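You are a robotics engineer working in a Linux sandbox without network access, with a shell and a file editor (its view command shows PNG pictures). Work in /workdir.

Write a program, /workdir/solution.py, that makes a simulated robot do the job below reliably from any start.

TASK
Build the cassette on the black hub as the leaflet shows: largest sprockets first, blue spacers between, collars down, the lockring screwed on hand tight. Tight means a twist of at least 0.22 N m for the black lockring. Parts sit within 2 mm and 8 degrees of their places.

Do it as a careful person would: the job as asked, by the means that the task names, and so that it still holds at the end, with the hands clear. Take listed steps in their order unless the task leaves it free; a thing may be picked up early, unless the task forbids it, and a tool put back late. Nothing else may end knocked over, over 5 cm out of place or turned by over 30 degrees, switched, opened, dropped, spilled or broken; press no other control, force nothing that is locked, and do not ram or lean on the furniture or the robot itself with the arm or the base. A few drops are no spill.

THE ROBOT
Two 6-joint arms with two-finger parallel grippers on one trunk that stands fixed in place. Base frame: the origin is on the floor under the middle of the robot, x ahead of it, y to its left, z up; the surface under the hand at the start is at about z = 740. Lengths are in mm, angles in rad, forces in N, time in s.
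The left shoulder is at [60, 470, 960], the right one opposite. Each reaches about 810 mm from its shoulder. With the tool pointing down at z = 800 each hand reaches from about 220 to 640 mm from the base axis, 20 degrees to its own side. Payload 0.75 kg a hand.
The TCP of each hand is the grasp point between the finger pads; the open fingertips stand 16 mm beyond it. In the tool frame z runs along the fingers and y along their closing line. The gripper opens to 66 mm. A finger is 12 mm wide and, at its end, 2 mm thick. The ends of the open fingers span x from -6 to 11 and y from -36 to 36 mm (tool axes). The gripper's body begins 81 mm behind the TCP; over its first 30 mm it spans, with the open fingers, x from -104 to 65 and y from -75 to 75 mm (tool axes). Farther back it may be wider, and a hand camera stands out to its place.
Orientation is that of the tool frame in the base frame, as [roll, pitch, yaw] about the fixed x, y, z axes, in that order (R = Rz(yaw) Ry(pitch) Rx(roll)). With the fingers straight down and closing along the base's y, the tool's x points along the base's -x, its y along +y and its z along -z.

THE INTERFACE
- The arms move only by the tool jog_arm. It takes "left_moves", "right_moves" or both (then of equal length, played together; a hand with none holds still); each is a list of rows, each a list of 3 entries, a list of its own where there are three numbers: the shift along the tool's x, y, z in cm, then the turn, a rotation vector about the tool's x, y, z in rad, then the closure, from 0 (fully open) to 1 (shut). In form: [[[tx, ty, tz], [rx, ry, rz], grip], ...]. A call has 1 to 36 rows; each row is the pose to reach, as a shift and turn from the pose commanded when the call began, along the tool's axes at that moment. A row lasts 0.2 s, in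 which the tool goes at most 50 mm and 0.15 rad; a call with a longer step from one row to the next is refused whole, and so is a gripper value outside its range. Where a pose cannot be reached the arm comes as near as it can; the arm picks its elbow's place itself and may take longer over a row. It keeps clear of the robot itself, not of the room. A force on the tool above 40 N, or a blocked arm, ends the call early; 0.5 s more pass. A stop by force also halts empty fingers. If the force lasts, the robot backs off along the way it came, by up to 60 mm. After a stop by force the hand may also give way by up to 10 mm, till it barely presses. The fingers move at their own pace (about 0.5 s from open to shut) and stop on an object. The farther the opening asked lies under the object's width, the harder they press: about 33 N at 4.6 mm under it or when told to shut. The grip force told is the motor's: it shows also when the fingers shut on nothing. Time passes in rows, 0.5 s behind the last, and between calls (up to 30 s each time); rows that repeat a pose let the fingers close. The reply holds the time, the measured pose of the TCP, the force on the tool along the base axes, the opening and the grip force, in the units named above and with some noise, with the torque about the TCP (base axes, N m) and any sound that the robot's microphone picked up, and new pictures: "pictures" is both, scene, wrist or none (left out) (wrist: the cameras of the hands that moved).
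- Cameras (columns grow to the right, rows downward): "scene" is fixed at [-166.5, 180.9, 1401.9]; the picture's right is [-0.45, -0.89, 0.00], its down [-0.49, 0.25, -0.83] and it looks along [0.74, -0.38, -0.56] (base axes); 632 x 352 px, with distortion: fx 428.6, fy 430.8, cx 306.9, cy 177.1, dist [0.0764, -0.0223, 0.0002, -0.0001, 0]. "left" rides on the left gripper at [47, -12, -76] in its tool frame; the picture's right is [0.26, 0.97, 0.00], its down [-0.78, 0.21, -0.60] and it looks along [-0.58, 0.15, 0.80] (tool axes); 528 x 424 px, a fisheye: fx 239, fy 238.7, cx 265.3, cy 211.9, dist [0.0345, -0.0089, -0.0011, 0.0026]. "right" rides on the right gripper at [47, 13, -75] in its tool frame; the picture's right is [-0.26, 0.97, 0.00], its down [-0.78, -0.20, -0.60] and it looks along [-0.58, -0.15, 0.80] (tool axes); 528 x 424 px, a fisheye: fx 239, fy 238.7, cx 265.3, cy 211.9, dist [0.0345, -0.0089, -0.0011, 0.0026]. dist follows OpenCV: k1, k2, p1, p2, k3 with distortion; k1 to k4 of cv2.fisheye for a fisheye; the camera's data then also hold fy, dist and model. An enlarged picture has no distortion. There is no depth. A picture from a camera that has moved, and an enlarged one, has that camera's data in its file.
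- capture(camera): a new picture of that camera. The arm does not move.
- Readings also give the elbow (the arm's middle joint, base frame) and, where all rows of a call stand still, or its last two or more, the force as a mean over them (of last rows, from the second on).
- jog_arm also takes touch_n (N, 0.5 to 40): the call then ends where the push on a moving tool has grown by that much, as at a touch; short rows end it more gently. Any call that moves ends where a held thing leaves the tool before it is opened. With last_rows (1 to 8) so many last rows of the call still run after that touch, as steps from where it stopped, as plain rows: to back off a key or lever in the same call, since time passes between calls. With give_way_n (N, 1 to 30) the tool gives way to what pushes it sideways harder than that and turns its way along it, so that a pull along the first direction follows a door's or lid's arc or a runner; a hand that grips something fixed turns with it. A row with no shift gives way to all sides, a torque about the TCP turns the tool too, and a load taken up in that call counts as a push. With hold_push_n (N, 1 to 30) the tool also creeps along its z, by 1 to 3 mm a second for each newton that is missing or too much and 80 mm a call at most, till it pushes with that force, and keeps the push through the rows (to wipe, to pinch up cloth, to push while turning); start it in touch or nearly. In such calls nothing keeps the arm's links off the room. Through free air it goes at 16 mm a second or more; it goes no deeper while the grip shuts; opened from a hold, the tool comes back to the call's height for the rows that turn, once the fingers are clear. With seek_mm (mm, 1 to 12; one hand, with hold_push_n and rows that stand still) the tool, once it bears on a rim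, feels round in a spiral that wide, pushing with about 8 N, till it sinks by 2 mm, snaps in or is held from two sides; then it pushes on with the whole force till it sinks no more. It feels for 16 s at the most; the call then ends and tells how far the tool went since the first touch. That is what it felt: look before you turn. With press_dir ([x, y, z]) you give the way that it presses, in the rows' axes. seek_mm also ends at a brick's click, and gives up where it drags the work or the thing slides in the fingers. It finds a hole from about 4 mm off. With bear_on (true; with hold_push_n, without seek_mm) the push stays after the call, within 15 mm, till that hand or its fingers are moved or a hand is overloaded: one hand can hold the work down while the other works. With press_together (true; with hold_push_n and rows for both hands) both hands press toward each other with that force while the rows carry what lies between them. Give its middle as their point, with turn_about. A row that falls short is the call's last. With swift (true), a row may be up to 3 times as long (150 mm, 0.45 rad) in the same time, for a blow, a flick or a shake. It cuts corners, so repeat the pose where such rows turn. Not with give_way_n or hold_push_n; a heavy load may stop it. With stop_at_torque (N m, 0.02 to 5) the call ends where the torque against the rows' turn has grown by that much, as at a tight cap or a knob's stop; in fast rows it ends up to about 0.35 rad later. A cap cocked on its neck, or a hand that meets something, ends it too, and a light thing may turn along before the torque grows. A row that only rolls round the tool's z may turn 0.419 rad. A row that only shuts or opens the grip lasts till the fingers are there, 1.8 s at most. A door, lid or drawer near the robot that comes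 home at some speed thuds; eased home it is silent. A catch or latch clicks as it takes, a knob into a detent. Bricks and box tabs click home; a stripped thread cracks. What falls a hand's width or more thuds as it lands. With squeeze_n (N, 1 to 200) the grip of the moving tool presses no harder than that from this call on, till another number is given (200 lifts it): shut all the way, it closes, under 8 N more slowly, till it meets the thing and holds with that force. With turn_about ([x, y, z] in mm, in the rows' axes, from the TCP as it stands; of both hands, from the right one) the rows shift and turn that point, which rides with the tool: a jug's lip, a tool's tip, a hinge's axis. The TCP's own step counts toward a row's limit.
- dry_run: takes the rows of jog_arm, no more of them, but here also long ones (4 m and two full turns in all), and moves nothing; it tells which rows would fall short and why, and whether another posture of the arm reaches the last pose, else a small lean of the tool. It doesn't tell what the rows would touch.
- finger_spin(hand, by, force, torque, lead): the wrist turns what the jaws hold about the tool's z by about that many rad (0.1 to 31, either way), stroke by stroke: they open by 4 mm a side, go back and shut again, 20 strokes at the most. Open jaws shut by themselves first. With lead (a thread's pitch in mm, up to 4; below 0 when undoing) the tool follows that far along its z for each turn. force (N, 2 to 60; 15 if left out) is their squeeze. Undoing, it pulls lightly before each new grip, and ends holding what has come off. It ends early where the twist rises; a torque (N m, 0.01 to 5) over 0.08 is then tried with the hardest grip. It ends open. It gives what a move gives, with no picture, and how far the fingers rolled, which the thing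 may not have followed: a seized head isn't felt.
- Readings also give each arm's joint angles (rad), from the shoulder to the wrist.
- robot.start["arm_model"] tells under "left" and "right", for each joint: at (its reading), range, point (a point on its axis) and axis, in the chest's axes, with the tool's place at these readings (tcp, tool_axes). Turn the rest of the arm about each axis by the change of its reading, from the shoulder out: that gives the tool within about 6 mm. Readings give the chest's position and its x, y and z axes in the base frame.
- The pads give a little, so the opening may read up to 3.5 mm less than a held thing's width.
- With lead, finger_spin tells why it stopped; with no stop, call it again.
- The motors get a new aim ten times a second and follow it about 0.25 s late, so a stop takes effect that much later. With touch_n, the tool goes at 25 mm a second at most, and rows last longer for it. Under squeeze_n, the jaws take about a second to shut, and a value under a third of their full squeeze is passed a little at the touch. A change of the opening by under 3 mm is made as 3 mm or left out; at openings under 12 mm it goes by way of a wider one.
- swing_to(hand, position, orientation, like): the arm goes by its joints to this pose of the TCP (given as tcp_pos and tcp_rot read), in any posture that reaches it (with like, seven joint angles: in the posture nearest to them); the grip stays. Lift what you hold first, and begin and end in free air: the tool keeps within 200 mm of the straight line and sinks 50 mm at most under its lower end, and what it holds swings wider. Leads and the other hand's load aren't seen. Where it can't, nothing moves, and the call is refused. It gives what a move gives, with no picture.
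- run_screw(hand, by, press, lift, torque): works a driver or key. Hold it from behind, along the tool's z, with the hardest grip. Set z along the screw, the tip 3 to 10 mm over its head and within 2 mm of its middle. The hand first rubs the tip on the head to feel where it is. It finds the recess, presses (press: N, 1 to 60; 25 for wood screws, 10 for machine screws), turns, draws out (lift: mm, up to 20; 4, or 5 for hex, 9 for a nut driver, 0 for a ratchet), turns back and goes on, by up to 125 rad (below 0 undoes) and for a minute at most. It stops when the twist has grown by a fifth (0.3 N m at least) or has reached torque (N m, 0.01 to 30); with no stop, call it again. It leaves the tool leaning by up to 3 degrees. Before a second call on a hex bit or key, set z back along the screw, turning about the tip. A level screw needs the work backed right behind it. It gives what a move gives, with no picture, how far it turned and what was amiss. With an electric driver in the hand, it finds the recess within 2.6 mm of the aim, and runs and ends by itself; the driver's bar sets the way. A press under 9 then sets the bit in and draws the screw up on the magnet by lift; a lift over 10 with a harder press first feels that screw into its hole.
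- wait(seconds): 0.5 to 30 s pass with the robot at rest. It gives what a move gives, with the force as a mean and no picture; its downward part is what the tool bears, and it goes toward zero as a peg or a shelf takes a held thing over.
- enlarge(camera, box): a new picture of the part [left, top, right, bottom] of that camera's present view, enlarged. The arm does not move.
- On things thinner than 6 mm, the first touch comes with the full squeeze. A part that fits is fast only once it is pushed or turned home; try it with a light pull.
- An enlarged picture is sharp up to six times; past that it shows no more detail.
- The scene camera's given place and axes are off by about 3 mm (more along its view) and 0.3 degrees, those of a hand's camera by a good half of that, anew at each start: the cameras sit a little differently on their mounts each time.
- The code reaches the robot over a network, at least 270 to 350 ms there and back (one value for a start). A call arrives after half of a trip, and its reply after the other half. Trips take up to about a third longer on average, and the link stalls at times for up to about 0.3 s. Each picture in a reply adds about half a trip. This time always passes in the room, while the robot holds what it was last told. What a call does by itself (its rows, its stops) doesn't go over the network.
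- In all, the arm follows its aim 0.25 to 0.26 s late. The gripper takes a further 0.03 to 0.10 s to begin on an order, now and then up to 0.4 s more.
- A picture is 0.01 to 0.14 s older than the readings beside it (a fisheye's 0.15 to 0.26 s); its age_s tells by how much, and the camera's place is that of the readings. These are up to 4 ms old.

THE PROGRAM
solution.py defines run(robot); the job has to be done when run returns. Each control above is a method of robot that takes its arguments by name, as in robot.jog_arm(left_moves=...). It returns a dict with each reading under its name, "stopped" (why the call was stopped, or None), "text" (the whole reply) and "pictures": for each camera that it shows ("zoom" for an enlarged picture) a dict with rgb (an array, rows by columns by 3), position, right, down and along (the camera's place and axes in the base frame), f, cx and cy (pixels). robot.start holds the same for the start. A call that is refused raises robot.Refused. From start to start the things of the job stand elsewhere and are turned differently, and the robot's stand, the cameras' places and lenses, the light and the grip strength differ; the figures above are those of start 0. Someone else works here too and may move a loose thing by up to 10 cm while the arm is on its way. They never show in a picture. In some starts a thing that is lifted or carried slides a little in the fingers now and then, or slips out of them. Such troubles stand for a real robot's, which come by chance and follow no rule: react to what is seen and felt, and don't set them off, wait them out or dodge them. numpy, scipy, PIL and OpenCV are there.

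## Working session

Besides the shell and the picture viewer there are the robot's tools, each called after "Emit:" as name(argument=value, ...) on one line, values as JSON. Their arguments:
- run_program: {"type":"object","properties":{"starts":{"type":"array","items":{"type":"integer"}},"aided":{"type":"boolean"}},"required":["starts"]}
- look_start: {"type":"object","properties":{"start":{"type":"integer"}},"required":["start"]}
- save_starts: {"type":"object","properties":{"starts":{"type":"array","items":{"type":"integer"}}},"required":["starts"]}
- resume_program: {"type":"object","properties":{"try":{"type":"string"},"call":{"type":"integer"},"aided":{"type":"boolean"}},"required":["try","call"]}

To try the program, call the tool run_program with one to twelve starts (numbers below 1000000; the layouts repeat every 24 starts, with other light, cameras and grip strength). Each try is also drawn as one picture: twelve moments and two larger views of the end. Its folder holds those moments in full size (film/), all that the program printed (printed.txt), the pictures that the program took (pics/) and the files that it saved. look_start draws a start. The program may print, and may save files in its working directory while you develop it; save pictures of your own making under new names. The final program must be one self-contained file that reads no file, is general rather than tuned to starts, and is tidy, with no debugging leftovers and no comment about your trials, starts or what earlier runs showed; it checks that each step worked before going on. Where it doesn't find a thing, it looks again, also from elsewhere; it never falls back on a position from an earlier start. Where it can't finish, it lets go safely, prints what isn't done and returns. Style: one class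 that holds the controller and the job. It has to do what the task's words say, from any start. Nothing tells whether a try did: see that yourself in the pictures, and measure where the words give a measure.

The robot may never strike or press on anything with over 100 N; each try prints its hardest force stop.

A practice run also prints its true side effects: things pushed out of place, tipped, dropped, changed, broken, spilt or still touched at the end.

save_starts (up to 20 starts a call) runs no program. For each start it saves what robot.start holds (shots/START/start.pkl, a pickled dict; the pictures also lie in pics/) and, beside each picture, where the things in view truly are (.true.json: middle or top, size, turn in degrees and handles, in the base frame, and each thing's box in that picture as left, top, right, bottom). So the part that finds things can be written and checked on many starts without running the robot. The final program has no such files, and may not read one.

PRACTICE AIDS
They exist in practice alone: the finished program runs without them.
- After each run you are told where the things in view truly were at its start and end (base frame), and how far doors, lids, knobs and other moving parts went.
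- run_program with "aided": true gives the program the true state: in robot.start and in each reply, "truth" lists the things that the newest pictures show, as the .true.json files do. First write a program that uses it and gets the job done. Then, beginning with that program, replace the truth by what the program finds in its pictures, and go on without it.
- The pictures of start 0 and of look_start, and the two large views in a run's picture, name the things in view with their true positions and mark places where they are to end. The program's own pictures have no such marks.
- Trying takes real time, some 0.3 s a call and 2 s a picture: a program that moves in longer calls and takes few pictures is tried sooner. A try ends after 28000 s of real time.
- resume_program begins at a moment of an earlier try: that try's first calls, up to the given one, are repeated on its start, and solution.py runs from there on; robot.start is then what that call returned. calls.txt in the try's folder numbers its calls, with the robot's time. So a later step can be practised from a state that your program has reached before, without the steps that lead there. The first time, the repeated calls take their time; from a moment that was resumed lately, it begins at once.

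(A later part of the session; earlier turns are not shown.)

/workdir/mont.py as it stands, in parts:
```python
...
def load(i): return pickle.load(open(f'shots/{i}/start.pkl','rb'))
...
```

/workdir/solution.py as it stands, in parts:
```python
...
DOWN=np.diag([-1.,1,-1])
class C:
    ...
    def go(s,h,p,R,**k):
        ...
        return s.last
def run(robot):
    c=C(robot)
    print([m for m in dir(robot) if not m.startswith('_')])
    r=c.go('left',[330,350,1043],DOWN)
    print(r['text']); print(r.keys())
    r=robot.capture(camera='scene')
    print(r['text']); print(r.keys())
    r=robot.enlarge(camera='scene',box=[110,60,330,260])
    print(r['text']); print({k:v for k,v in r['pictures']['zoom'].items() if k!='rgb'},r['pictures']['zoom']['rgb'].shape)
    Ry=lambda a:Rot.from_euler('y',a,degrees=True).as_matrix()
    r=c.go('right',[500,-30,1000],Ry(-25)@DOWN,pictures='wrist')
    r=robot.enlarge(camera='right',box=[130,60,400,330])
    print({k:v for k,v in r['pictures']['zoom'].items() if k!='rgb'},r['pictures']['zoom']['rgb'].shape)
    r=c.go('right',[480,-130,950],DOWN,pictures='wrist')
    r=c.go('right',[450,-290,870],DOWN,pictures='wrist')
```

Emit:
run_program(starts=[0], aided=true)

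```text
start 0: the program ran to its end; ended at 13 s after 7 calls; force stops 0; side effects: none; picture: runs/004_start0/film.png
truly, at the start (base frame, mm): sprocket cluster middle [429.0, 17.0, 812.0], turned 105.0 degrees; blue spacer middle [427.0, -197.0, 763.0], turned -98.0 degrees; twenty-one-tooth sprocket middle [405.0, 94.0, 794.0], turned 15.0 degrees; blue spacer middle [404.0, -365.0, 763.0], turned -98.0 degrees; nineteen-tooth sprocket middle [437.0, -21.0, 790.0], turned 15.0 degrees; blue spacer middle [499.0, -292.0, 763.0], turned -98.0 degrees; seventeen-tooth sprocket middle [396.0, 133.0, 786.0], turned 15.0 degrees; fifteen-tooth sprocket middle [418.0, 57.0, 782.0], turned -75.0 degrees; thirteen-tooth sprocket middle [510.0, -208.0, 764.0], turned -98.0 degrees; eleven-tooth sprocket middle [416.0, -281.0, 764.0], turned -98.0 degrees; black lockring middle [488.0, -377.0, 757.0], turned -98.0 degrees; sprocket holder middle [418.0, 56.0, 759.0], turned -75.0 degrees; peg board middle [457.0, -287.0, 752.0], turned -98.0 degrees
truly, at the end (base frame, mm): sprocket cluster middle [429.0, 17.0, 812.0], turned 105.0 degrees; blue spacer middle [427.0, -197.0, 763.0], turned -98.0 degrees; twenty-one-tooth sprocket middle [405.0, 94.0, 794.0], turned 15.0 degrees; blue spacer middle [404.0, -365.0, 763.0], turned -98.0 degrees; nineteen-tooth sprocket middle [437.0, -21.0, 790.0], turned 15.0 degrees; blue spacer middle [499.0, -292.0, 763.0], turned -98.0 degrees; seventeen-tooth sprocket middle [396.0, 133.0, 786.0], turned 15.0 degrees; fifteen-tooth sprocket middle [418.0, 57.0, 782.0], turned -75.0 degrees; thirteen-tooth sprocket middle [510.0, -208.0, 764.0], turned -98.0 degrees; eleven-tooth sprocket middle [416.0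, -281.0, 764.0], turned -98.0 degrees; black lockring middle [488.0, -377.0, 757.0], turned -98.0 degrees; peg board middle [457.0, -287.0, 752.0], turned -98.0 degrees; sprocket holder middle [418.0, 56.0, 759.0], turned -75.0 degrees; cassette leaflet middle [743.0, -62.0, 873.0], turned -69.0 degrees; new ratchet ring middle [470.0, 550.0, 744.0], turned -90.0 degrees; yellow scrap tray middle [620.0, 290.0, 755.0], turned -90.0 degrees
['Refused', 'start']
go left [ 330.  350. 1043.] err [ 0.9 -0.8 -3.5] [-0.09  0.8   0.21] None
t: 2.9
left_tcp_pos: [330.9, 349.2, 1039.5]
left_tcp_rot: [-3.14, -0.014, -3.138]
left_ft_force: [7.6, -4.4, 3.5]
left_mean force: [8.06, -3.79, 3.43]
left_moment: [0.18, 0.23, 0.0]
left_opening: 66.0
left_gripper_force: 0.1
left_joint angles: [0.415, -0.194, 0.0, 1.854, 0.007, 1.496, 0.417]
left_elbow: [59.8, 469.8, 1265.9]
right_tcp_pos: [286.5, -208.6, 1123.0]
right_tcp_rot: [-3.135, -0.009, -3.141]
right_ft_force: [-1.2, 0.5, -1.3]
right_mean force: [-0.88, -0.03, -0.88]
right_moment: [-0.02, -0.11, -0.02]
right_opening: 66.0
right_gripper_force: 0.1
right_joint angles: [0.855, -0.017, 0.0, 1.381, 0.003, 1.789, 0.855]
right_elbow: [96.1, -429.2, 1261.0]
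left joints allow a turn about the tool's z of: [3.316, -2.618]
chest position: [-0.1, 0.1, 960.0]
chest axes: [[1.0, 0.0, 0.0], [0.0, 1.0, 0.0], [0.0, 0.0, 1.0]]
dict_keys(['stopped', 'text', 't', 'left_tcp_pos', 'left_tcp_rot', 'left_ft_force', 'left_mean force', 'left_moment', 'left_opening', 'left_gripper_force', 'left_joint angles', 'left_elbow', 'right_tcp_pos', 'right_tcp_rot', 'right_ft_force', 'right_mean force', 'right_moment', 'right_opening', 'right_gripper_force', 'right_joint angles', 'right_elbow', "left joints allow a turn about the tool's z of", 'chest position', 'chest axes', 'truth', 'pictures'])
taken
dict_keys(['stopped', 'text', 'taken', 'truth', 'pictures'])
1.77 times; it has an f, cx and cy of its own
{'position': array([-166.5,  180.9, 1401.9]), 'right': array([-0.4547, -0.8907,  0.    ]), 'down': array([-0.4948,  0.2526, -0.8315]), 'along': array([ 0.7406, -0.378 , -0.5556]), 'f': 759.6, 'cx': 467.4, 'cy': 205.3, 'age_s': 0.026} (351, 632, 3)
go right [ 500.  -30. 1000.] err [ -3.9   1.3 -12.5] [-0.66  0.82  0.19] None
{'position': array([ 422.6,  -15.8, 1035.6]), 'right': array([0.229 , 0.9689, 0.0932]), 'down': array([ 0.4636, -0.1927,  0.8648]), 'along': array([ 0.8559, -0.1548, -0.4934]), 'f': 360.5, 'cx': 264.6, 'cy': 304.4, 'age_s': 0.186} (528, 528, 3)
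go right [ 480. -130.  950.] err [ -0.8   3.7 -14.6] [-1.06  1.09 -0.31] None
go right [ 450. -290.  870.] err [-1.5  2.  -9.8] [-0.49  1.49  0.04] None
```

```bash
cd /workdir; ls runs/004_start0 runs/004_start0/pics runs/004_start0/film; cat runs/004_start0/calls.txt
```

```text
runs/004_start0:
calls.txt
film
film.png
pics
printed.txt
solution.py

runs/004_start0/film:
00_0s.png
01_0s.png
02_3s.png
03_3s.png
04_3s.png
05_3s.png
06_10s.png
07_10s.png
08_10s.png
09_10s.png
10_13s.png
11_13s.png

runs/004_start0/pics:
000_left.json
000_left.png
000_right.json
000_right.png
000_scene.json
000_scene.png
002_scene.json
002_scene.png
003_zoom.json
003_zoom.png
004_right.json
004_right.png
005_zoom.json
005_zoom.png
006_right.json
006_right.png
008_right.json
008_right.png
1 2.9 s jog_arm
2 3.2 s capture
3 3.7 s enlarge
4 7.3 s jog_arm
5 7.8 s enlarge
6 10.0 s jog_arm
7 12.8 s jog_arm
```

View /workdir/runs/004_start0/film.png

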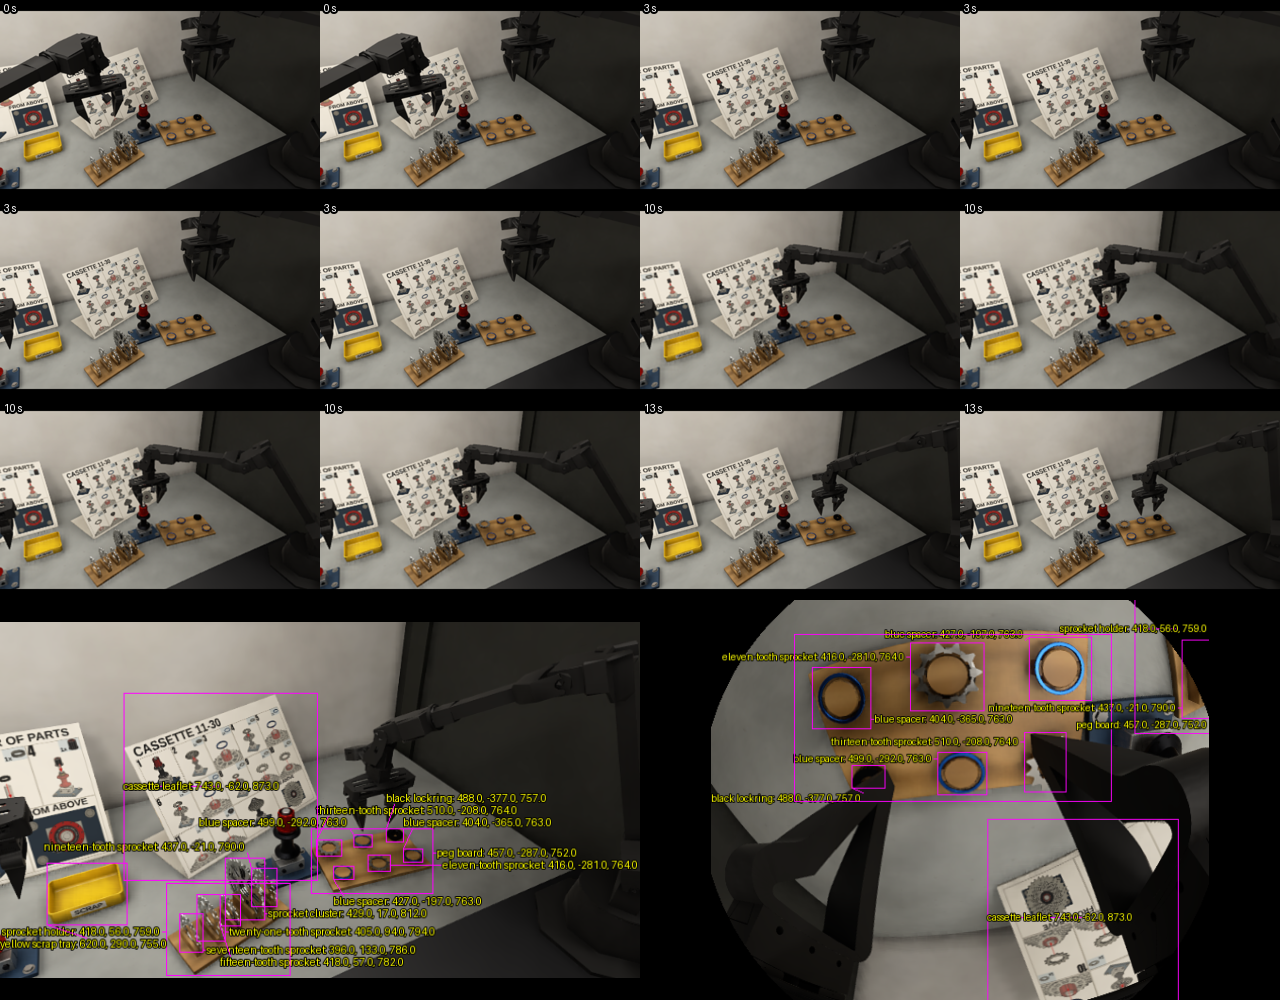

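```bash
cd /workdir; python3 - <<'E'
s=open('solution.py').read()
s=s[:s.index('def run')]+'''
def run(robot):
    c=C(robot)
    r=c.go('left',[330,350,1043],DOWN)
    for b in ([120,85,220,185],[200,75,300,175],[140,160,240,250],[220,140,320,230],[235,175,335,270],[165,225,295,350],[305,195,430,270]):
        r=robot.enlarge(camera='scene',box=b)
        print(r['text'])
    Ry=lambda a:Rot.from_euler('y',a,degrees=True).as_matrix()
    Rz=lambda a:Rot.from_euler('z',a,degrees=True).as_matrix()
    r=c.go('right',[560,-110,1020],Rz(20)@Ry(-20)@DOWN,pictures='wrist')
    for b in ([150,100,270,220],[260,100,380,220],[150,200,270,320],[260,200,380,320]):
        r=robot.enlarge(camera='right',box=b)
        print(r['text'])
'''
open('solution.py','w').write(s)
E
```

```text
(no output)
```

Emit:
run_program(starts=[0])

```text
start 0: the program ran to its end; ended at 12 s after 13 calls; force stops 0; side effects: none; picture: runs/005_start0/film.png
truly, at the start (base frame, mm): sprocket cluster middle [429.0, 17.0, 812.0], turned 105.0 degrees; blue spacer middle [427.0, -197.0, 763.0], turned -98.0 degrees; twenty-one-tooth sprocket middle [405.0, 94.0, 794.0], turned 15.0 degrees; blue spacer middle [404.0, -365.0, 763.0], turned -98.0 degrees; nineteen-tooth sprocket middle [437.0, -21.0, 790.0], turned 15.0 degrees; blue spacer middle [499.0, -292.0, 763.0], turned -98.0 degrees; seventeen-tooth sprocket middle [396.0, 133.0, 786.0], turned 15.0 degrees; fifteen-tooth sprocket middle [418.0, 57.0, 782.0], turned -75.0 degrees; thirteen-tooth sprocket middle [510.0, -208.0, 764.0], turned -98.0 degrees; eleven-tooth sprocket middle [416.0, -281.0, 764.0], turned -98.0 degrees; black lockring middle [488.0, -377.0, 757.0], turned -98.0 degrees; sprocket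 holder middle [418.0, 56.0, 759.0], turned -75.0 degrees; peg board middle [457.0, -287.0, 752.0], turned -98.0 degrees
truly, at the end (base frame, mm): sprocket cluster middle [429.0, 17.0, 812.0], turned 105.0 degrees; blue spacer middle [427.0, -197.0, 763.0], turned -98.0 degrees; twenty-one-tooth sprocket middle [405.0, 94.0, 794.0], turned 15.0 degrees; blue spacer middle [404.0, -365.0, 763.0], turned -98.0 degrees; nineteen-tooth sprocket middle [437.0, -21.0, 790.0], turned 15.0 degrees; blue spacer middle [499.0, -292.0, 763.0], turned -98.0 degrees; seventeen-tooth sprocket middle [396.0, 133.0, 786.0], turned 15.0 degrees; fifteen-tooth sprocket middle [418.0, 57.0, 782.0], turned -75.0 degrees; thirteen-tooth sprocket middle [510.0, -208.0, 764.0], turned -98.0 degrees; eleven-tooth sprocket middle [416.0, -281.0, 764.0], turned -98.0 degrees; black lockring middle [488.0, -377.0, 757.0], turned -98.0 degrees; cassette leaflet middle [743.0, -62.0, 873.0], turned -69.0 degrees; peg board middle [457.0, -287.0, 752.0], turned -98.0 degrees; sprocket holder middle [418.0, 56.0, 759.0], turned -75.0 degrees; new ratchet ring middle [470.0, 550.0, 744.0], turned -90.0 degrees; yellow scrap tray middle [620.0, 290.0, 755.0], turned -90.0 degrees
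go left [ 330.  350. 1043.] err [ 0.3 -0.7 -3.4] [-0.09  0.8   0.21] None
3.55 times; it has an f, cx and cy of its own
3.54 times; it has an f, cx and cy of its own
3.94 times; it has an f, cx and cy of its own
3.92 times; it has an f, cx and cy of its own
3.73 times; it has an f, cx and cy of its own
2.86 times; it has an f, cx and cy of its own
4.72 times; it has an f, cx and cy of its own
go right [ 560. -110. 1020.] err [-2.1  2.1 -0.9] [ 0.08  0.34 -0.01] None
3.80 times; it has an f, cx and cy of its own
3.80 times; it has an f, cx and cy of its own
3.81 times; it has an f, cx and cy of its own
3.82 times; it has an f, cx and cy of its own
```

```bash
cd /workdir; ls runs/005_start0/pics; cat > m.py <<'E'
import sys, cv2, numpy as np
def mont(fs,out,cols=2,rot=False,scale=1.0,gamma=1.0):
    ims=[cv2.imread(f) if isinstance(f,str) else f for f in fs]
    if rot: ims=[i[::-1,::-1] for i in ims]
    if scale!=1: ims=[cv2.resize(i,None,fx=scale,fy=scale,interpolation=cv2.INTER_AREA if scale<1 else cv2.INTER_CUBIC) for i in ims]
    H=max(i.shape[0] for i in ims); W=max(i.shape[1] for i in ims)
    rows=(len(ims)+cols-1)//cols
    M=np.zeros((rows*H,cols*W,3),np.uint8)
    for k,i in enumerate(ims): M[k//cols*H:k//cols*H+i.shape[0],k%cols*W:k%cols*W+i.shape[1]]=i
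    if gamma!=1: M=(255*(M/255.)**gamma).astype(np.uint8)
    cv2.imwrite(out,M)
if __name__=='__main__':
    import argparse
    a=argparse.ArgumentParser(); a.add_argument('f',nargs='+'); a.add_argument('-o',default='v/m.png'); a.add_argument('-c',type=int,default=2); a.add_argument('-r',action='store_true'); a.add_argument('-s',type=float,default=1); a.add_argument('-g',type=float,default=1)
    a=a.parse_args(); mont(a.f,a.o,a.c,a.r,a.s,a.g)
E
P=runs/005_start0/pics; python3 m.py $P/01[0-3]_zoom.png -r -o v/a.png;  python3 m.py $P/00[6-8]_zoom.png $P/005_zoom.png -o v/b.png
```

```text
000_left.json
000_left.png
000_right.json
000_right.png
000_scene.json
000_scene.png
002_zoom.json
002_zoom.png
003_zoom.json
003_zoom.png
004_zoom.json
004_zoom.png
005_zoom.json
005_zoom.png
006_zoom.json
006_zoom.png
008_zoom.json
008_zoom.png
009_zoom.json
009_zoom.png
010_right.json
010_right.png
011_zoom.json
011_zoom.png
013_zoom.json
013_zoom.png
014_zoom.json
014_zoom.png
015_zoom.json
015_zoom.png
```

View /workdir/v/a.png

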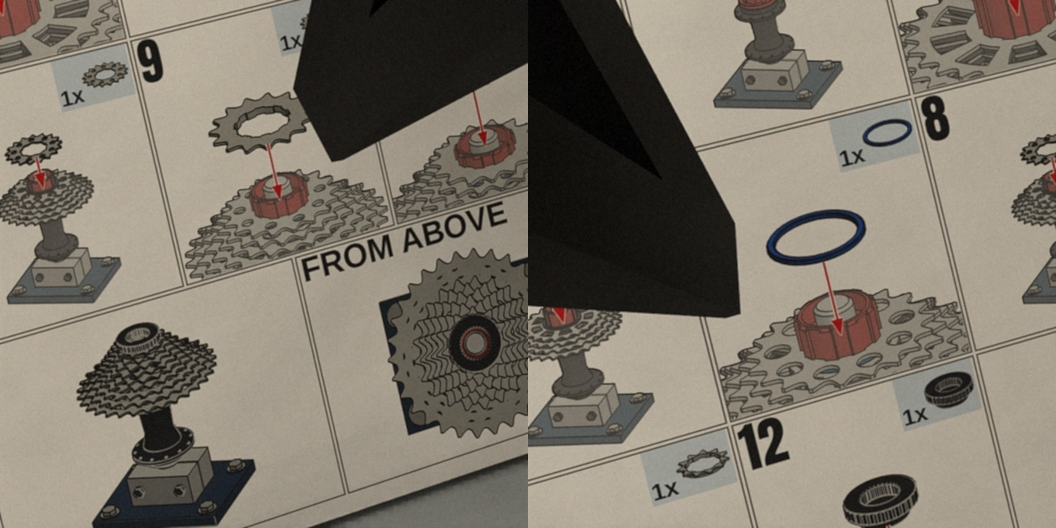

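View /workdir/v/b.png

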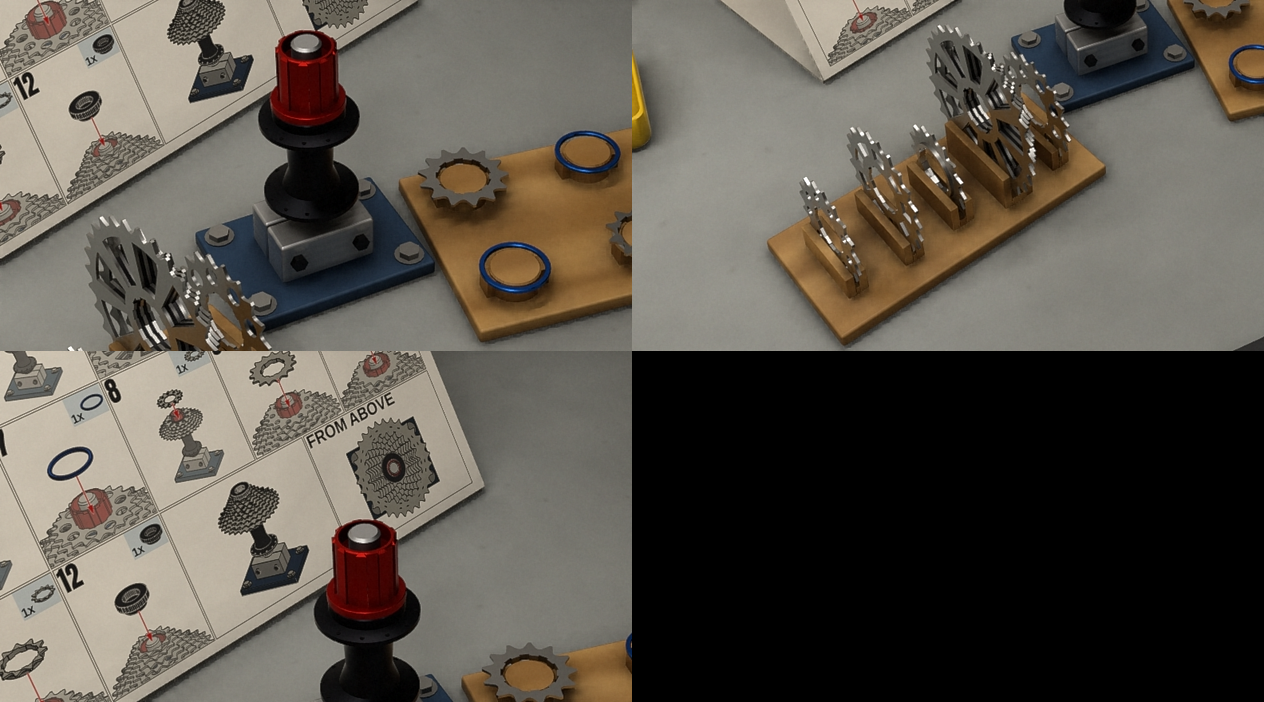

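```bash
cd /workdir; P=runs/005_start0/pics; python3 m.py $P/002_zoom.png $P/003_zoom.png $P/004_zoom.png $P/009_zoom.png -o v/a.png;  python3 m.py $P/014_zoom.png $P/015_zoom.png -r -o v/b.png
```

```text
(no output)
```

View /workdir/v/a.png

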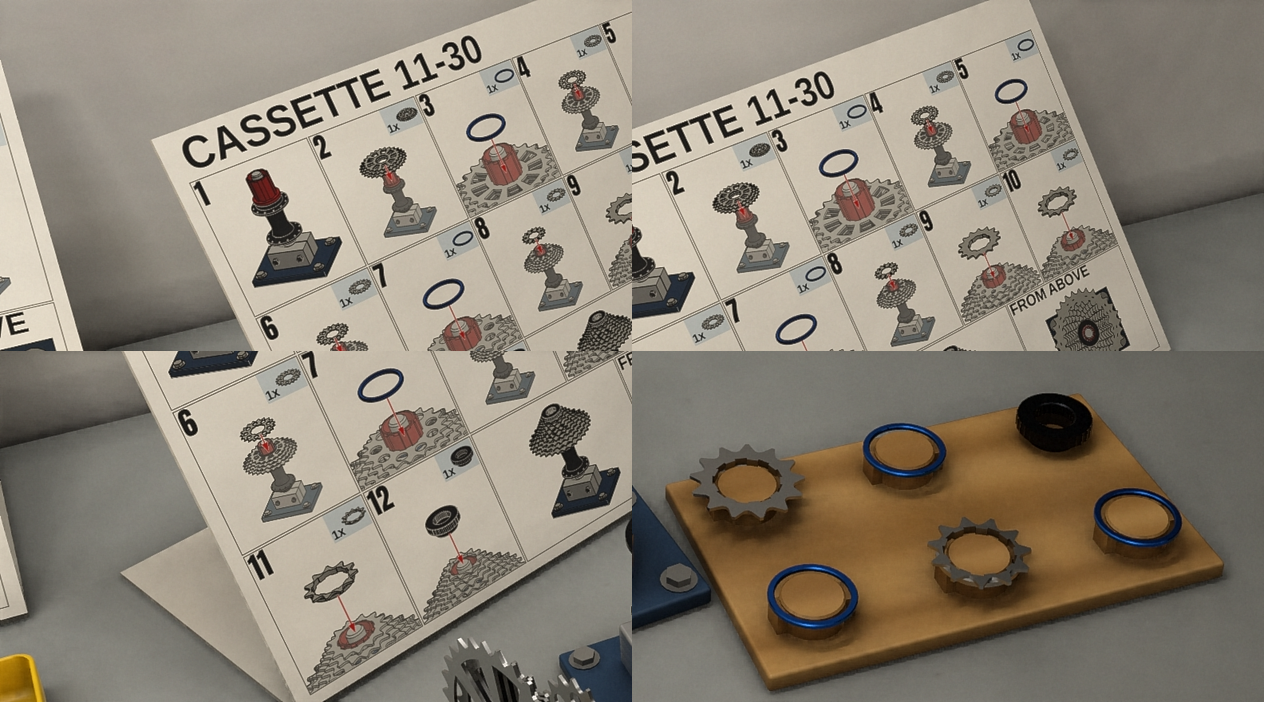

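```bash
cd /workdir; cat > lib0.py <<'E'
import numpy as np, cv2, pickle
from scipy.spatial.transform import Rotation as Rot
def pose(r,h):
    return np.array(r[h+'_tcp_pos'],float), Rot.from_euler('xyz',r[h+'_tcp_rot']).as_matrix()
DOWN=np.diag([-1.,1,-1])
Rx=lambda a:Rot.from_euler('x',a,degrees=True).as_matrix()
Ry=lambda a:Rot.from_euler('y',a,degrees=True).as_matrix()
Rz=lambda a:Rot.from_euler('z',a,degrees=True).as_matrix()
def proj(pic,P):
    P=np.atleast_2d(P)-pic['position']
    c=P@np.array([pic['right'],pic['down'],pic['along']]).T
    m=pic.get('model')
    if m=='fisheye':
        r=np.hypot(c[:,0],c[:,1]); t=np.arctan2(r,c[:,2]); k=pic['dist']
        td=t*(1+k[0]*t**2+k[1]*t**4+k[2]*t**6+k[3]*t**8); xy=c[:,:2]*(td/np.maximum(r,1e-9))[:,None]
    else:
        xy=c[:,:2]/c[:,2:]
        if m:
            r2=(xy**2).sum(1); k=pic['dist']; xy=xy*(1+k[0]*r2+k[1]*r2**2)[:,None]
    return xy*[pic['f'],pic.get('fy',pic['f'])]+[pic['cx'],pic['cy']]
CAM={'left':np.array([47,-12,-76.]),'right':np.array([47,13,-75.])}
class C:
    def __init__(s,robot):
        s.r=robot; s.last=robot.start
        s.cmd={h:pose(robot.start,h) for h in('left','right')}
        s.g={'left':0,'right':0}; s.log=[]
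    def go(s,h,p,R,hold=2,step=30,**k):
        p0,R0=s.cmd[h]; p=np.array(p,float)
        d=R0.T@(p-p0); w=Rot.from_matrix(R0.T@R).as_rotvec()
        n=int(max(1,np.ceil(np.linalg.norm(d)/step),np.ceil(np.linalg.norm(w)/0.12)))
        rows=[[list(d*i/n/10),list(w*i/n),s.g[h]] for i in list(range(1,n+1))+[n]*hold]
        s.last=s.r.jog_arm(**{h+'_moves':rows},**k)
        s.cmd[h]=(p,R)
        q,Q=pose(s.last,h)
        print('go',h,p.round(1),'err',(q-p).round(1),np.degrees(Rot.from_matrix(Q@R.T).as_rotvec()).round(2),s.last[h+'_ft_force'],s.last['stopped'])
        s.log.append(('go',h,p,R,s.last))
        return s.last
    def zoom(s,h,pic,P,half):
        u,v=proj(pic,P)[0]
        r=s.r.enlarge(camera=h,box=[int(u-half),int(v-half),int(u+half),int(v+half)])
        s.log.append(('zoom',h,r))
        print(r['text'])
        return r['pictures']['zoom']
    def save(s): pickle.dump(s.log,open('log.pkl','wb'))
E
cat lib0.py > solution.py; cat >> solution.py <<'E'
def run(robot):
    c=C(robot)
    r=c.go('left',[330,350,1043],DOWN)
    print(robot.start['pictures']['scene']['position'])
    hub=np.array([500,-110,880.])
    for R,dist in ((Ry(36)@DOWN,170),(DOWN,140)):
        ax=R@np.array([-0.58,-0.15,0.80])
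        cam=hub-ax*dist
        r=c.go('right',cam-R@CAM['right']+[0,0,10],R,pictures='wrist')
        c.zoom('right',r['pictures']['right'],hub,70)
    R=Ry(36)@DOWN; ax=R@np.array([-0.58,-0.15,0.80])
    c.go('right',[420,-200,960],R)
    for P in ([510,-208,764],[416,-281,764],[404,-365,763],[488,-377,760]):
        P=np.array(P,float)
        r=c.go('right',P-ax*165-R@CAM['right']+[0,0,10],R,pictures='wrist')
        c.zoom('right',r['pictures']['right'],P,60)
    c.save()
E
```

```text
(no output)
```

```bash
cd /workdir; python3 - <<'E'
import json, numpy as np
from lib0 import *
def L(f):
    p=json.load(open(f)); return {k:np.array(v) if isinstance(v,list) else v for k,v in p.items()}
p=L('runs/005_start0/pics/006_zoom.json'); print(p)
def ray(p,u,v): 
    d=p['along']+p['right']*(u-p['cx'])/p['f']+p['down']*(v-p['cy'])/p['f']; return d
def hit(p,u,v,z): d=ray(p,u,v); return p['position']+d*(z-p['position'][2])/d[2]
B=[hit(p,u,v,754) for u,v in [(218,233),(409,252),(262,302),(362,185)]]
print(np.round(B,1)); c=np.mean(B,0); print(c)
for z in (870,880,890,900): print(hit(p,306,43,z))
E
```

```text
{'position': array([-166.5,  180.9, 1401.9]), 'right': array([-0.4547, -0.8907,  0.    ]), 'down': array([-0.4948,  0.2526, -0.8315]), 'along': array([ 0.7406, -0.378 , -0.5556]), 'f': 1598.6, 'cx': 397.3, 'cy': 7.6, 'age_s': 0.036}
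[[ 528.6  -52.6  754. ]
 [ 461.4 -147.4  754. ]
 [ 462.4  -53.2  754. ]
 [ 529.3 -149.4  754. ]]
[ 495.40747098 -100.64504063  754.        ]
[ 533.67576398 -117.04641768  870.        ]
[ 520.51209104 -111.44486818  880.        ]
[ 507.34841809 -105.84331868  890.        ]
[ 494.18474515 -100.24176919  900.        ]
```

```bash
cd /workdir; sed -i 's/hub=np.array(\[500,-110,880.\])/hub=np.array([495,-100,895.])/' solution.py
```

```text
(no output)
```

Emit:
run_program(starts=[0], aided=true)

```text
start 0: the program ran to its end; ended at 22 s after 14 calls; force stops 0; side effects: none; picture: runs/006_start0/film.png
truly, at the start (base frame, mm): sprocket cluster middle [429.0, 17.0, 812.0], turned 105.0 degrees; blue spacer middle [427.0, -197.0, 763.0], turned -98.0 degrees; twenty-one-tooth sprocket middle [405.0, 94.0, 794.0], turned 15.0 degrees; blue spacer middle [404.0, -365.0, 763.0], turned -98.0 degrees; nineteen-tooth sprocket middle [437.0, -21.0, 790.0], turned 15.0 degrees; blue spacer middle [499.0, -292.0, 763.0], turned -98.0 degrees; seventeen-tooth sprocket middle [396.0, 133.0, 786.0], turned 15.0 degrees; fifteen-tooth sprocket middle [418.0, 57.0, 782.0], turned -75.0 degrees; thirteen-tooth sprocket middle [510.0, -208.0, 764.0], turned -98.0 degrees; eleven-tooth sprocket middle [416.0, -281.0, 764.0], turned -98.0 degrees; black lockring middle [488.0, -377.0, 757.0], turned -98.0 degrees; sprocket holder middle [418.0, 56.0, 759.0], turned -75.0 degrees; peg board middle [457.0, -287.0, 752.0], turned -98.0 degrees
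truly, at the end (base frame, mm): sprocket cluster middle [429.0, 17.0, 812.0], turned 105.0 degrees; blue spacer middle [427.0, -197.0, 763.0], turned -98.0 degrees; twenty-one-tooth sprocket middle [405.0, 94.0, 794.0], turned 15.0 degrees; blue spacer middle [404.0, -365.0, 763.0], turned -98.0 degrees; nineteen-tooth sprocket middle [437.0, -21.0, 790.0], turned 15.0 degrees; blue spacer middle [499.0, -292.0, 763.0], turned -98.0 degrees; seventeen-tooth sprocket middle [396.0, 133.0, 786.0], turned 15.0 degrees; fifteen-tooth sprocket middle [418.0, 57.0, 782.0], turned -75.0 degrees; thirteen-tooth sprocket middle [510.0, -208.0, 764.0], turned -98.0 degrees; eleven-tooth sprocket middle [416.0, -281.0, 764.0], turned -98.0 degrees; black lockring middle [488.0, -377.0, 757.0], turned -98.0 degrees; peg board middle [457.0, -287.0, 752.0], turned -98.0 degrees; new ratchet ring middle [470.0, 550.0, 744.0], turned -90.0 degrees; yellow scrap tray middle [620.0, 290.0, 755.0], turned -90.0 degrees; ratchet spring middle [540.0, 550.0, 743.0], turned -90.0 degrees; sprocket holder middle [418.0, 56.0, 759.0], turned -75.0 degrees
go left [ 330.  350. 1043.] err [ 0.9 -0.8 -3.5] [-0.09  0.8   0.21] [7.6, -4.4, 3.5] None
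[-166.5  180.9 1401.9]
go right [489.1 -87.5 984.7] err [-79.2 -46.3  56.9] [  0.27 -14.69   0.19] [-9.0, -6.5, -3.8] None
3.25 times; it has an f, cx and cy of its own
go right [460.8 -92.  942. ] err [-68.4 -46.8  37.9] [-8.800e-01 -1.312e+01 -1.000e-02] [9.0, 9.3, 2.2] None
3.26 times; it has an f, cx and cy of its own
go right [ 420. -200.  960.] err [-69.1 -46.3  31.2] [ -0.33 -13.48   0.16] [8.0, 5.8, -0.5] None
go right [ 504.1 -196.2  848.7] err [-49.2 -46.4  63.3] [  0.32 -13.88   0.16] [-12.7, -5.4, -2.1] None
3.98 times; it has an f, cx and cy of its own
go right [ 410.1 -269.2  848.7] err [-46.5 -45.9  32.3] [ -0.07 -12.68   0.14] [9.9, 4.5, -1.6] None
3.91 times; it has an f, cx and cy of its own
go right [ 398.1 -353.2  847.7] err [-44.9 -44.2  30.6] [  0.41 -12.79   0.05] [9.8, 2.6, -2.6] None
3.94 times; it has an f, cx and cy of its own
go right [ 482.1 -365.2  844.7] err [-46.9 -44.6  56. ] [  0.69 -14.11   0.08] [-11.0, -1.3, -0.4] None
4.00 times; it has an f, cx and cy of its own
```

```bash
cd /workdir; ls runs/006_start0; python3 - <<'E'
import pickle
L=pickle.load(open('runs/006_start0/log.pkl','rb'))
r=L[1][4]; print(r['text']); print(r.keys()); print(r['truth'])
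E
python3 m.py runs/006_start0/pics/*zoom.png -c 3 -s 0.8
```

```text
calls.txt
film
film.png
log.pkl
pics
printed.txt
solution.py
t: 5.2
left_tcp_pos: [330.7, 349.4, 1039.4]
left_tcp_rot: [-3.14, -0.014, -3.138]
left_ft_force: [7.2, -4.0, 3.0]
left_moment: [0.18, 0.25, 0.0]
left_opening: 66.0
left_gripper_force: 0.1
left_joint angles: [0.414, -0.195, 0.0, 1.855, 0.007, 1.494, 0.417]
left_elbow: [59.8, 469.8, 1265.9]
right_tcp_pos: [409.9, -133.8, 1041.6]
right_tcp_rot: [3.137, -0.372, -3.136]
right_ft_force: [-9.0, -6.5, -3.8]
right_moment: [0.1, -0.19, -0.06]
right_opening: 66.0
right_gripper_force: 0.0
right_joint angles: [0.672, 0.806, 0.0, 0.414, 0.286, 2.197, 0.801]
right_elbow: [261.9, -310.0, 1125.1]
right hand out of reach, approached as far as the arm can: row 7 (row 7: joint 5 at its end (1 is at the shoulder); short by 26.0 mm and 0.052 rad)
right joints allow a turn about the tool's z of: [2.269, -3.84]
chest position: [-0.1, 0.1, 960.0]
chest axes: [[1.0, 0.0, 0.0], [0.0, 1.0, 0.0], [0.0, 0.0, 1.0]]
dict_keys(['stopped', 'text', 't', 'left_tcp_pos', 'left_tcp_rot', 'left_ft_force', 'left_moment', 'left_opening', 'left_gripper_force', 'left_joint angles', 'left_elbow', 'right_tcp_pos', 'right_tcp_rot', 'right_ft_force', 'right_moment', 'right_opening', 'right_gripper_force', 'right_joint angles', 'right_elbow', 'right hand out of reach, approached as far as the arm can', "right joints allow a turn about the tool's z of", 'chest position', 'chest axes', 'truth', 'pictures'])
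[{'name': 'sprocket cluster', 'centre': [429.0, 17.0, 812.0], 'size': [124.0, 122.0, 10.0], 'yaw': 105.0, 'tilt': 91, 'foot_top_z': [750.0, 874.0]}, {'name': 'blue spacer', 'centre': [427.0, -197.0, 763.0], 'size': [42.0, 41.0, 3.0], 'yaw': -98.0, 'tilt': 0, 'foot_top_z': [762.0, 765.0]}, {'name': 'twenty-one-tooth sprocket', 'centre': [405.0, 94.0, 794.0], 'size': [88.0, 86.0, 2.0], 'yaw': 15.0, 'tilt': 90, 'foot_top_z': [748.0, 840.0]}, {'name': 'blue spacer', 'centre': [404.0, -365.0, 763.0], 'size': [42.0, 41.0, 3.0], 'yaw': -98.0, 'tilt': 0, 'foot_top_z': [762.0, 765.0]}, {'name': 'nineteen-tooth sprocket', 'centre': [437.0, -21.0, 790.0], 'size': [80.0, 78.0, 2.0], 'yaw': 15.0, 'tilt': 90, 'foot_top_z': [748.0, 831.0]}, {'name': 'blue spacer', 'centre': [499.0, -292.0, 763.0], 'size': [42.0, 41.0, 3.0], 'yaw': -98.0, 'tilt': 0, 'foot_top_z': [762.0, 765.0]}, {'name': 'seventeen-tooth sprocket', 'centre': [396.0, 133.0, 786.0], 'size': [72.0, 70.0, 2.0], 'yaw': 15.0, 'tilt': 90, 'foot_top_z': [749.0, 823.0]}, {'name': 'fifteen-tooth sprocket', 'centre': [418.0, 57.0, 782.0], 'size': [63.0, 63.0, 4.0], 'yaw': -75.0, 'tilt': 89, 'foot_top_z': [750.0, 813.0]}, {'name': 'thirteen-tooth sprocket', 'centre': [510.0, -208.0, 764.0], 'size': [55.0, 55.0, 4.0], 'yaw': -98.0, 'tilt': 0, 'foot_top_z': [762.0, 766.0]}, {'name': 'eleven-tooth sprocket', 'centre': [416.0, -281.0, 764.0], 'size': [47.0, 47.0, 4.0], 'yaw': -98.0, 'tilt': 0, 'foot_top_z': [762.0, 766.0]}, {'name': 'black lockring', 'centre': [488.0, -377.0, 757.0], 'size': [39.0, 39.0, 14.0], 'yaw': -98.0, 'tilt': 0, 'foot_top_z': [750.0, 764.0]}, {'name': 'peg board', 'centre': [457.0, -287.0, 752.0], 'size': [236.0, 144.0, 24.0], 'yaw': -98.0, 'tilt': 0, 'foot_top_z': [740.0, 764.0]}, {'name': 'sprocket holder', 'centre':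 [418.0, 56.0, 759.0], 'size': [210.0, 100.0, 38.0], 'yaw': -75.0, 'tilt': 0, 'foot_top_z': [740.0, 778.0]}, {'name': 'new ratchet ring', 'centre': [470.0, 550.0, 744.0], 'size': [30.0, 30.0, 9.0], 'yaw': -90.0, 'tilt': 0, 'foot_top_z': [740.0, 749.0]}, {'name': 'cassette leaflet', 'centre': [743.0, -62.0, 873.0], 'size': [420.0, 193.0, 265.0], 'yaw': -69.0, 'tilt': 0, 'foot_top_z': [740.0, 1005.0]}, {'name': 'yellow scrap tray', 'centre': [620.0, 290.0, 755.0], 'size': [130.0, 100.0, 30.0], 'yaw': -90.0, 'tilt': 0, 'foot_top_z': [740.0, 770.0]}]
```

View /workdir/v/m.png

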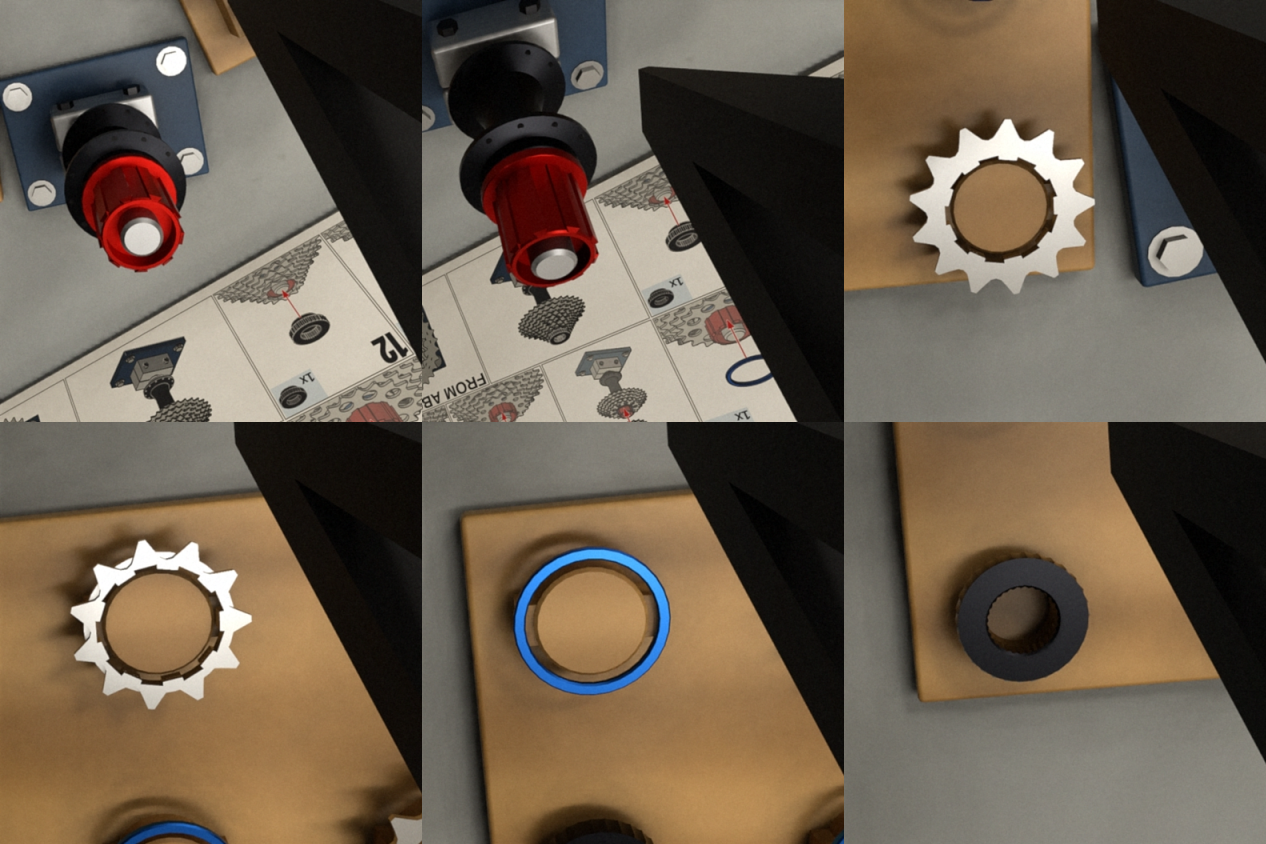

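```bash
cd /workdir; cat >> lib0.py <<'E'
def rays(pic,uv):
    xy=(np.atleast_2d(uv)-[pic['cx'],pic['cy']])/[pic['f'],pic.get('fy',pic['f'])]
    m=pic.get('model')
    if m=='fisheye':
        td=np.hypot(*xy.T); t=td.copy(); k=pic['dist']
        for _ in range(8): t=td/(1+k[0]*t**2+k[1]*t**4+k[2]*t**6+k[3]*t**8)
        c=np.c_[xy*(np.sin(t)/np.maximum(td,1e-9))[:,None],np.cos(t)]
    else:
        u=xy.copy()
        if m:
            k=pic['dist']
            for _ in range(8):
                r2=(u**2).sum(1); u=xy/(1+k[0]*r2+k[1]*r2**2)[:,None]
        c=np.c_[u,np.ones(len(u))]; c/=np.linalg.norm(c,axis=1)[:,None]
    return c@np.array([pic['right'],pic['down'],pic['along']])
def hit(pic,uv,z):
    d=rays(pic,uv); return pic['position']+d*((z-pic['position'][2])/d[:,2])[:,None]
E
cat > hubs.py <<'E'
from lib0 import *
for i in range(24):
    s=pickle.load(open(f'shots/{i}/start.pkl','rb'))
    o=f'{i}: '
    for c in ('scene','right','left'):
        p=s['pictures'][c]; im=p['rgb'].astype(float)
        m=((im[...,0]>2.2*im[...,1])&(im[...,0]>2.2*im[...,2])&(im[...,0]>35)).astype(np.uint8)
        n,lab,st,ce=cv2.connectedComponentsWithStats(m)
        for k in range(1,n):
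            if st[k,4]<30: continue
            P=hit(p,ce[k],878)[0]
            if 350<P[0]<700 and -300<P[1]<100: o+=f' {c} {P[:2].round()} a{st[k,4]} dR {np.hypot(P[0]-60,P[1]+470):.0f};'
    print(o)
E
python3 hubs.py
```

```text
0:  scene [485. -95.] a337 dR 567; right [ 490. -136.] a448 dR 544;
1:  right [ 514. -132.] a517 dR 565;
2:  scene [495. -94.] a128 dR 575; right [ 493. -150.] a458 dR 539;
3:  scene [513. -91.] a209 dR 591; right [517. -94.] a507 dR 592;
4:  scene [ 510. -103.] a291 dR 581; right [ 476. -120.] a179 dR 543;
5:  scene [ 500. -102.] a33 dR 574; right [496. -88.] a377 dR 580;
6:  scene [511. -99.] a353 dR 584; right [ 490. -122.] a427 dR 554;
7:  scene [ 507. -101.] a295 dR 580; right [ 483. -110.] a489 dR 556;
8:  scene [ 499. -109.] a80 dR 568; right [476. -73.] a512 dR 575;
9:  scene [ 504. -104.] a312 dR 575; right [ 506. -107.] a480 dR 575;
10:  scene [ 513. -109.] a144 dR 579; right [ 489. -108.] a484 dR 561;
11:  scene [ 492. -109.] a92 dR 563; right [ 500. -131.] a42 dR 555;
12:  scene [497. -81.] a237 dR 585; right [ 502. -138.] a196 dR 553;
13:  scene [ 506. -110.] a103 dR 573; right [ 493. -105.] a632 dR 566;
14:  scene [ 507. -105.] a280 dR 577; right [494. -97.] a722 dR 573;
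15:  scene [511. -96.] a294 dR 587; right [ 508. -137.] a458 dR 558;
16:  scene [505. -97.] a184 dR 581; right [489. -99.] a497 dR 567;
17:  scene [518. -90.] a121 dR 595; right [497. -92.] a703 dR 578;
18:  right [490. -93.] a650 dR 572;
19:  scene [ 504. -103.] a347 dR 576;
20:  scene [ 500. -111.] a319 dR 568; right [ 498. -120.] a718 dR 561;
21:  right [ 520. -114.] a598 dR 582;
22:  scene [498. -89.] a292 dR 580;
23:  scene [510. -96.] a73 dR 585; right [ 491. -121.] a621 dR 555;
```

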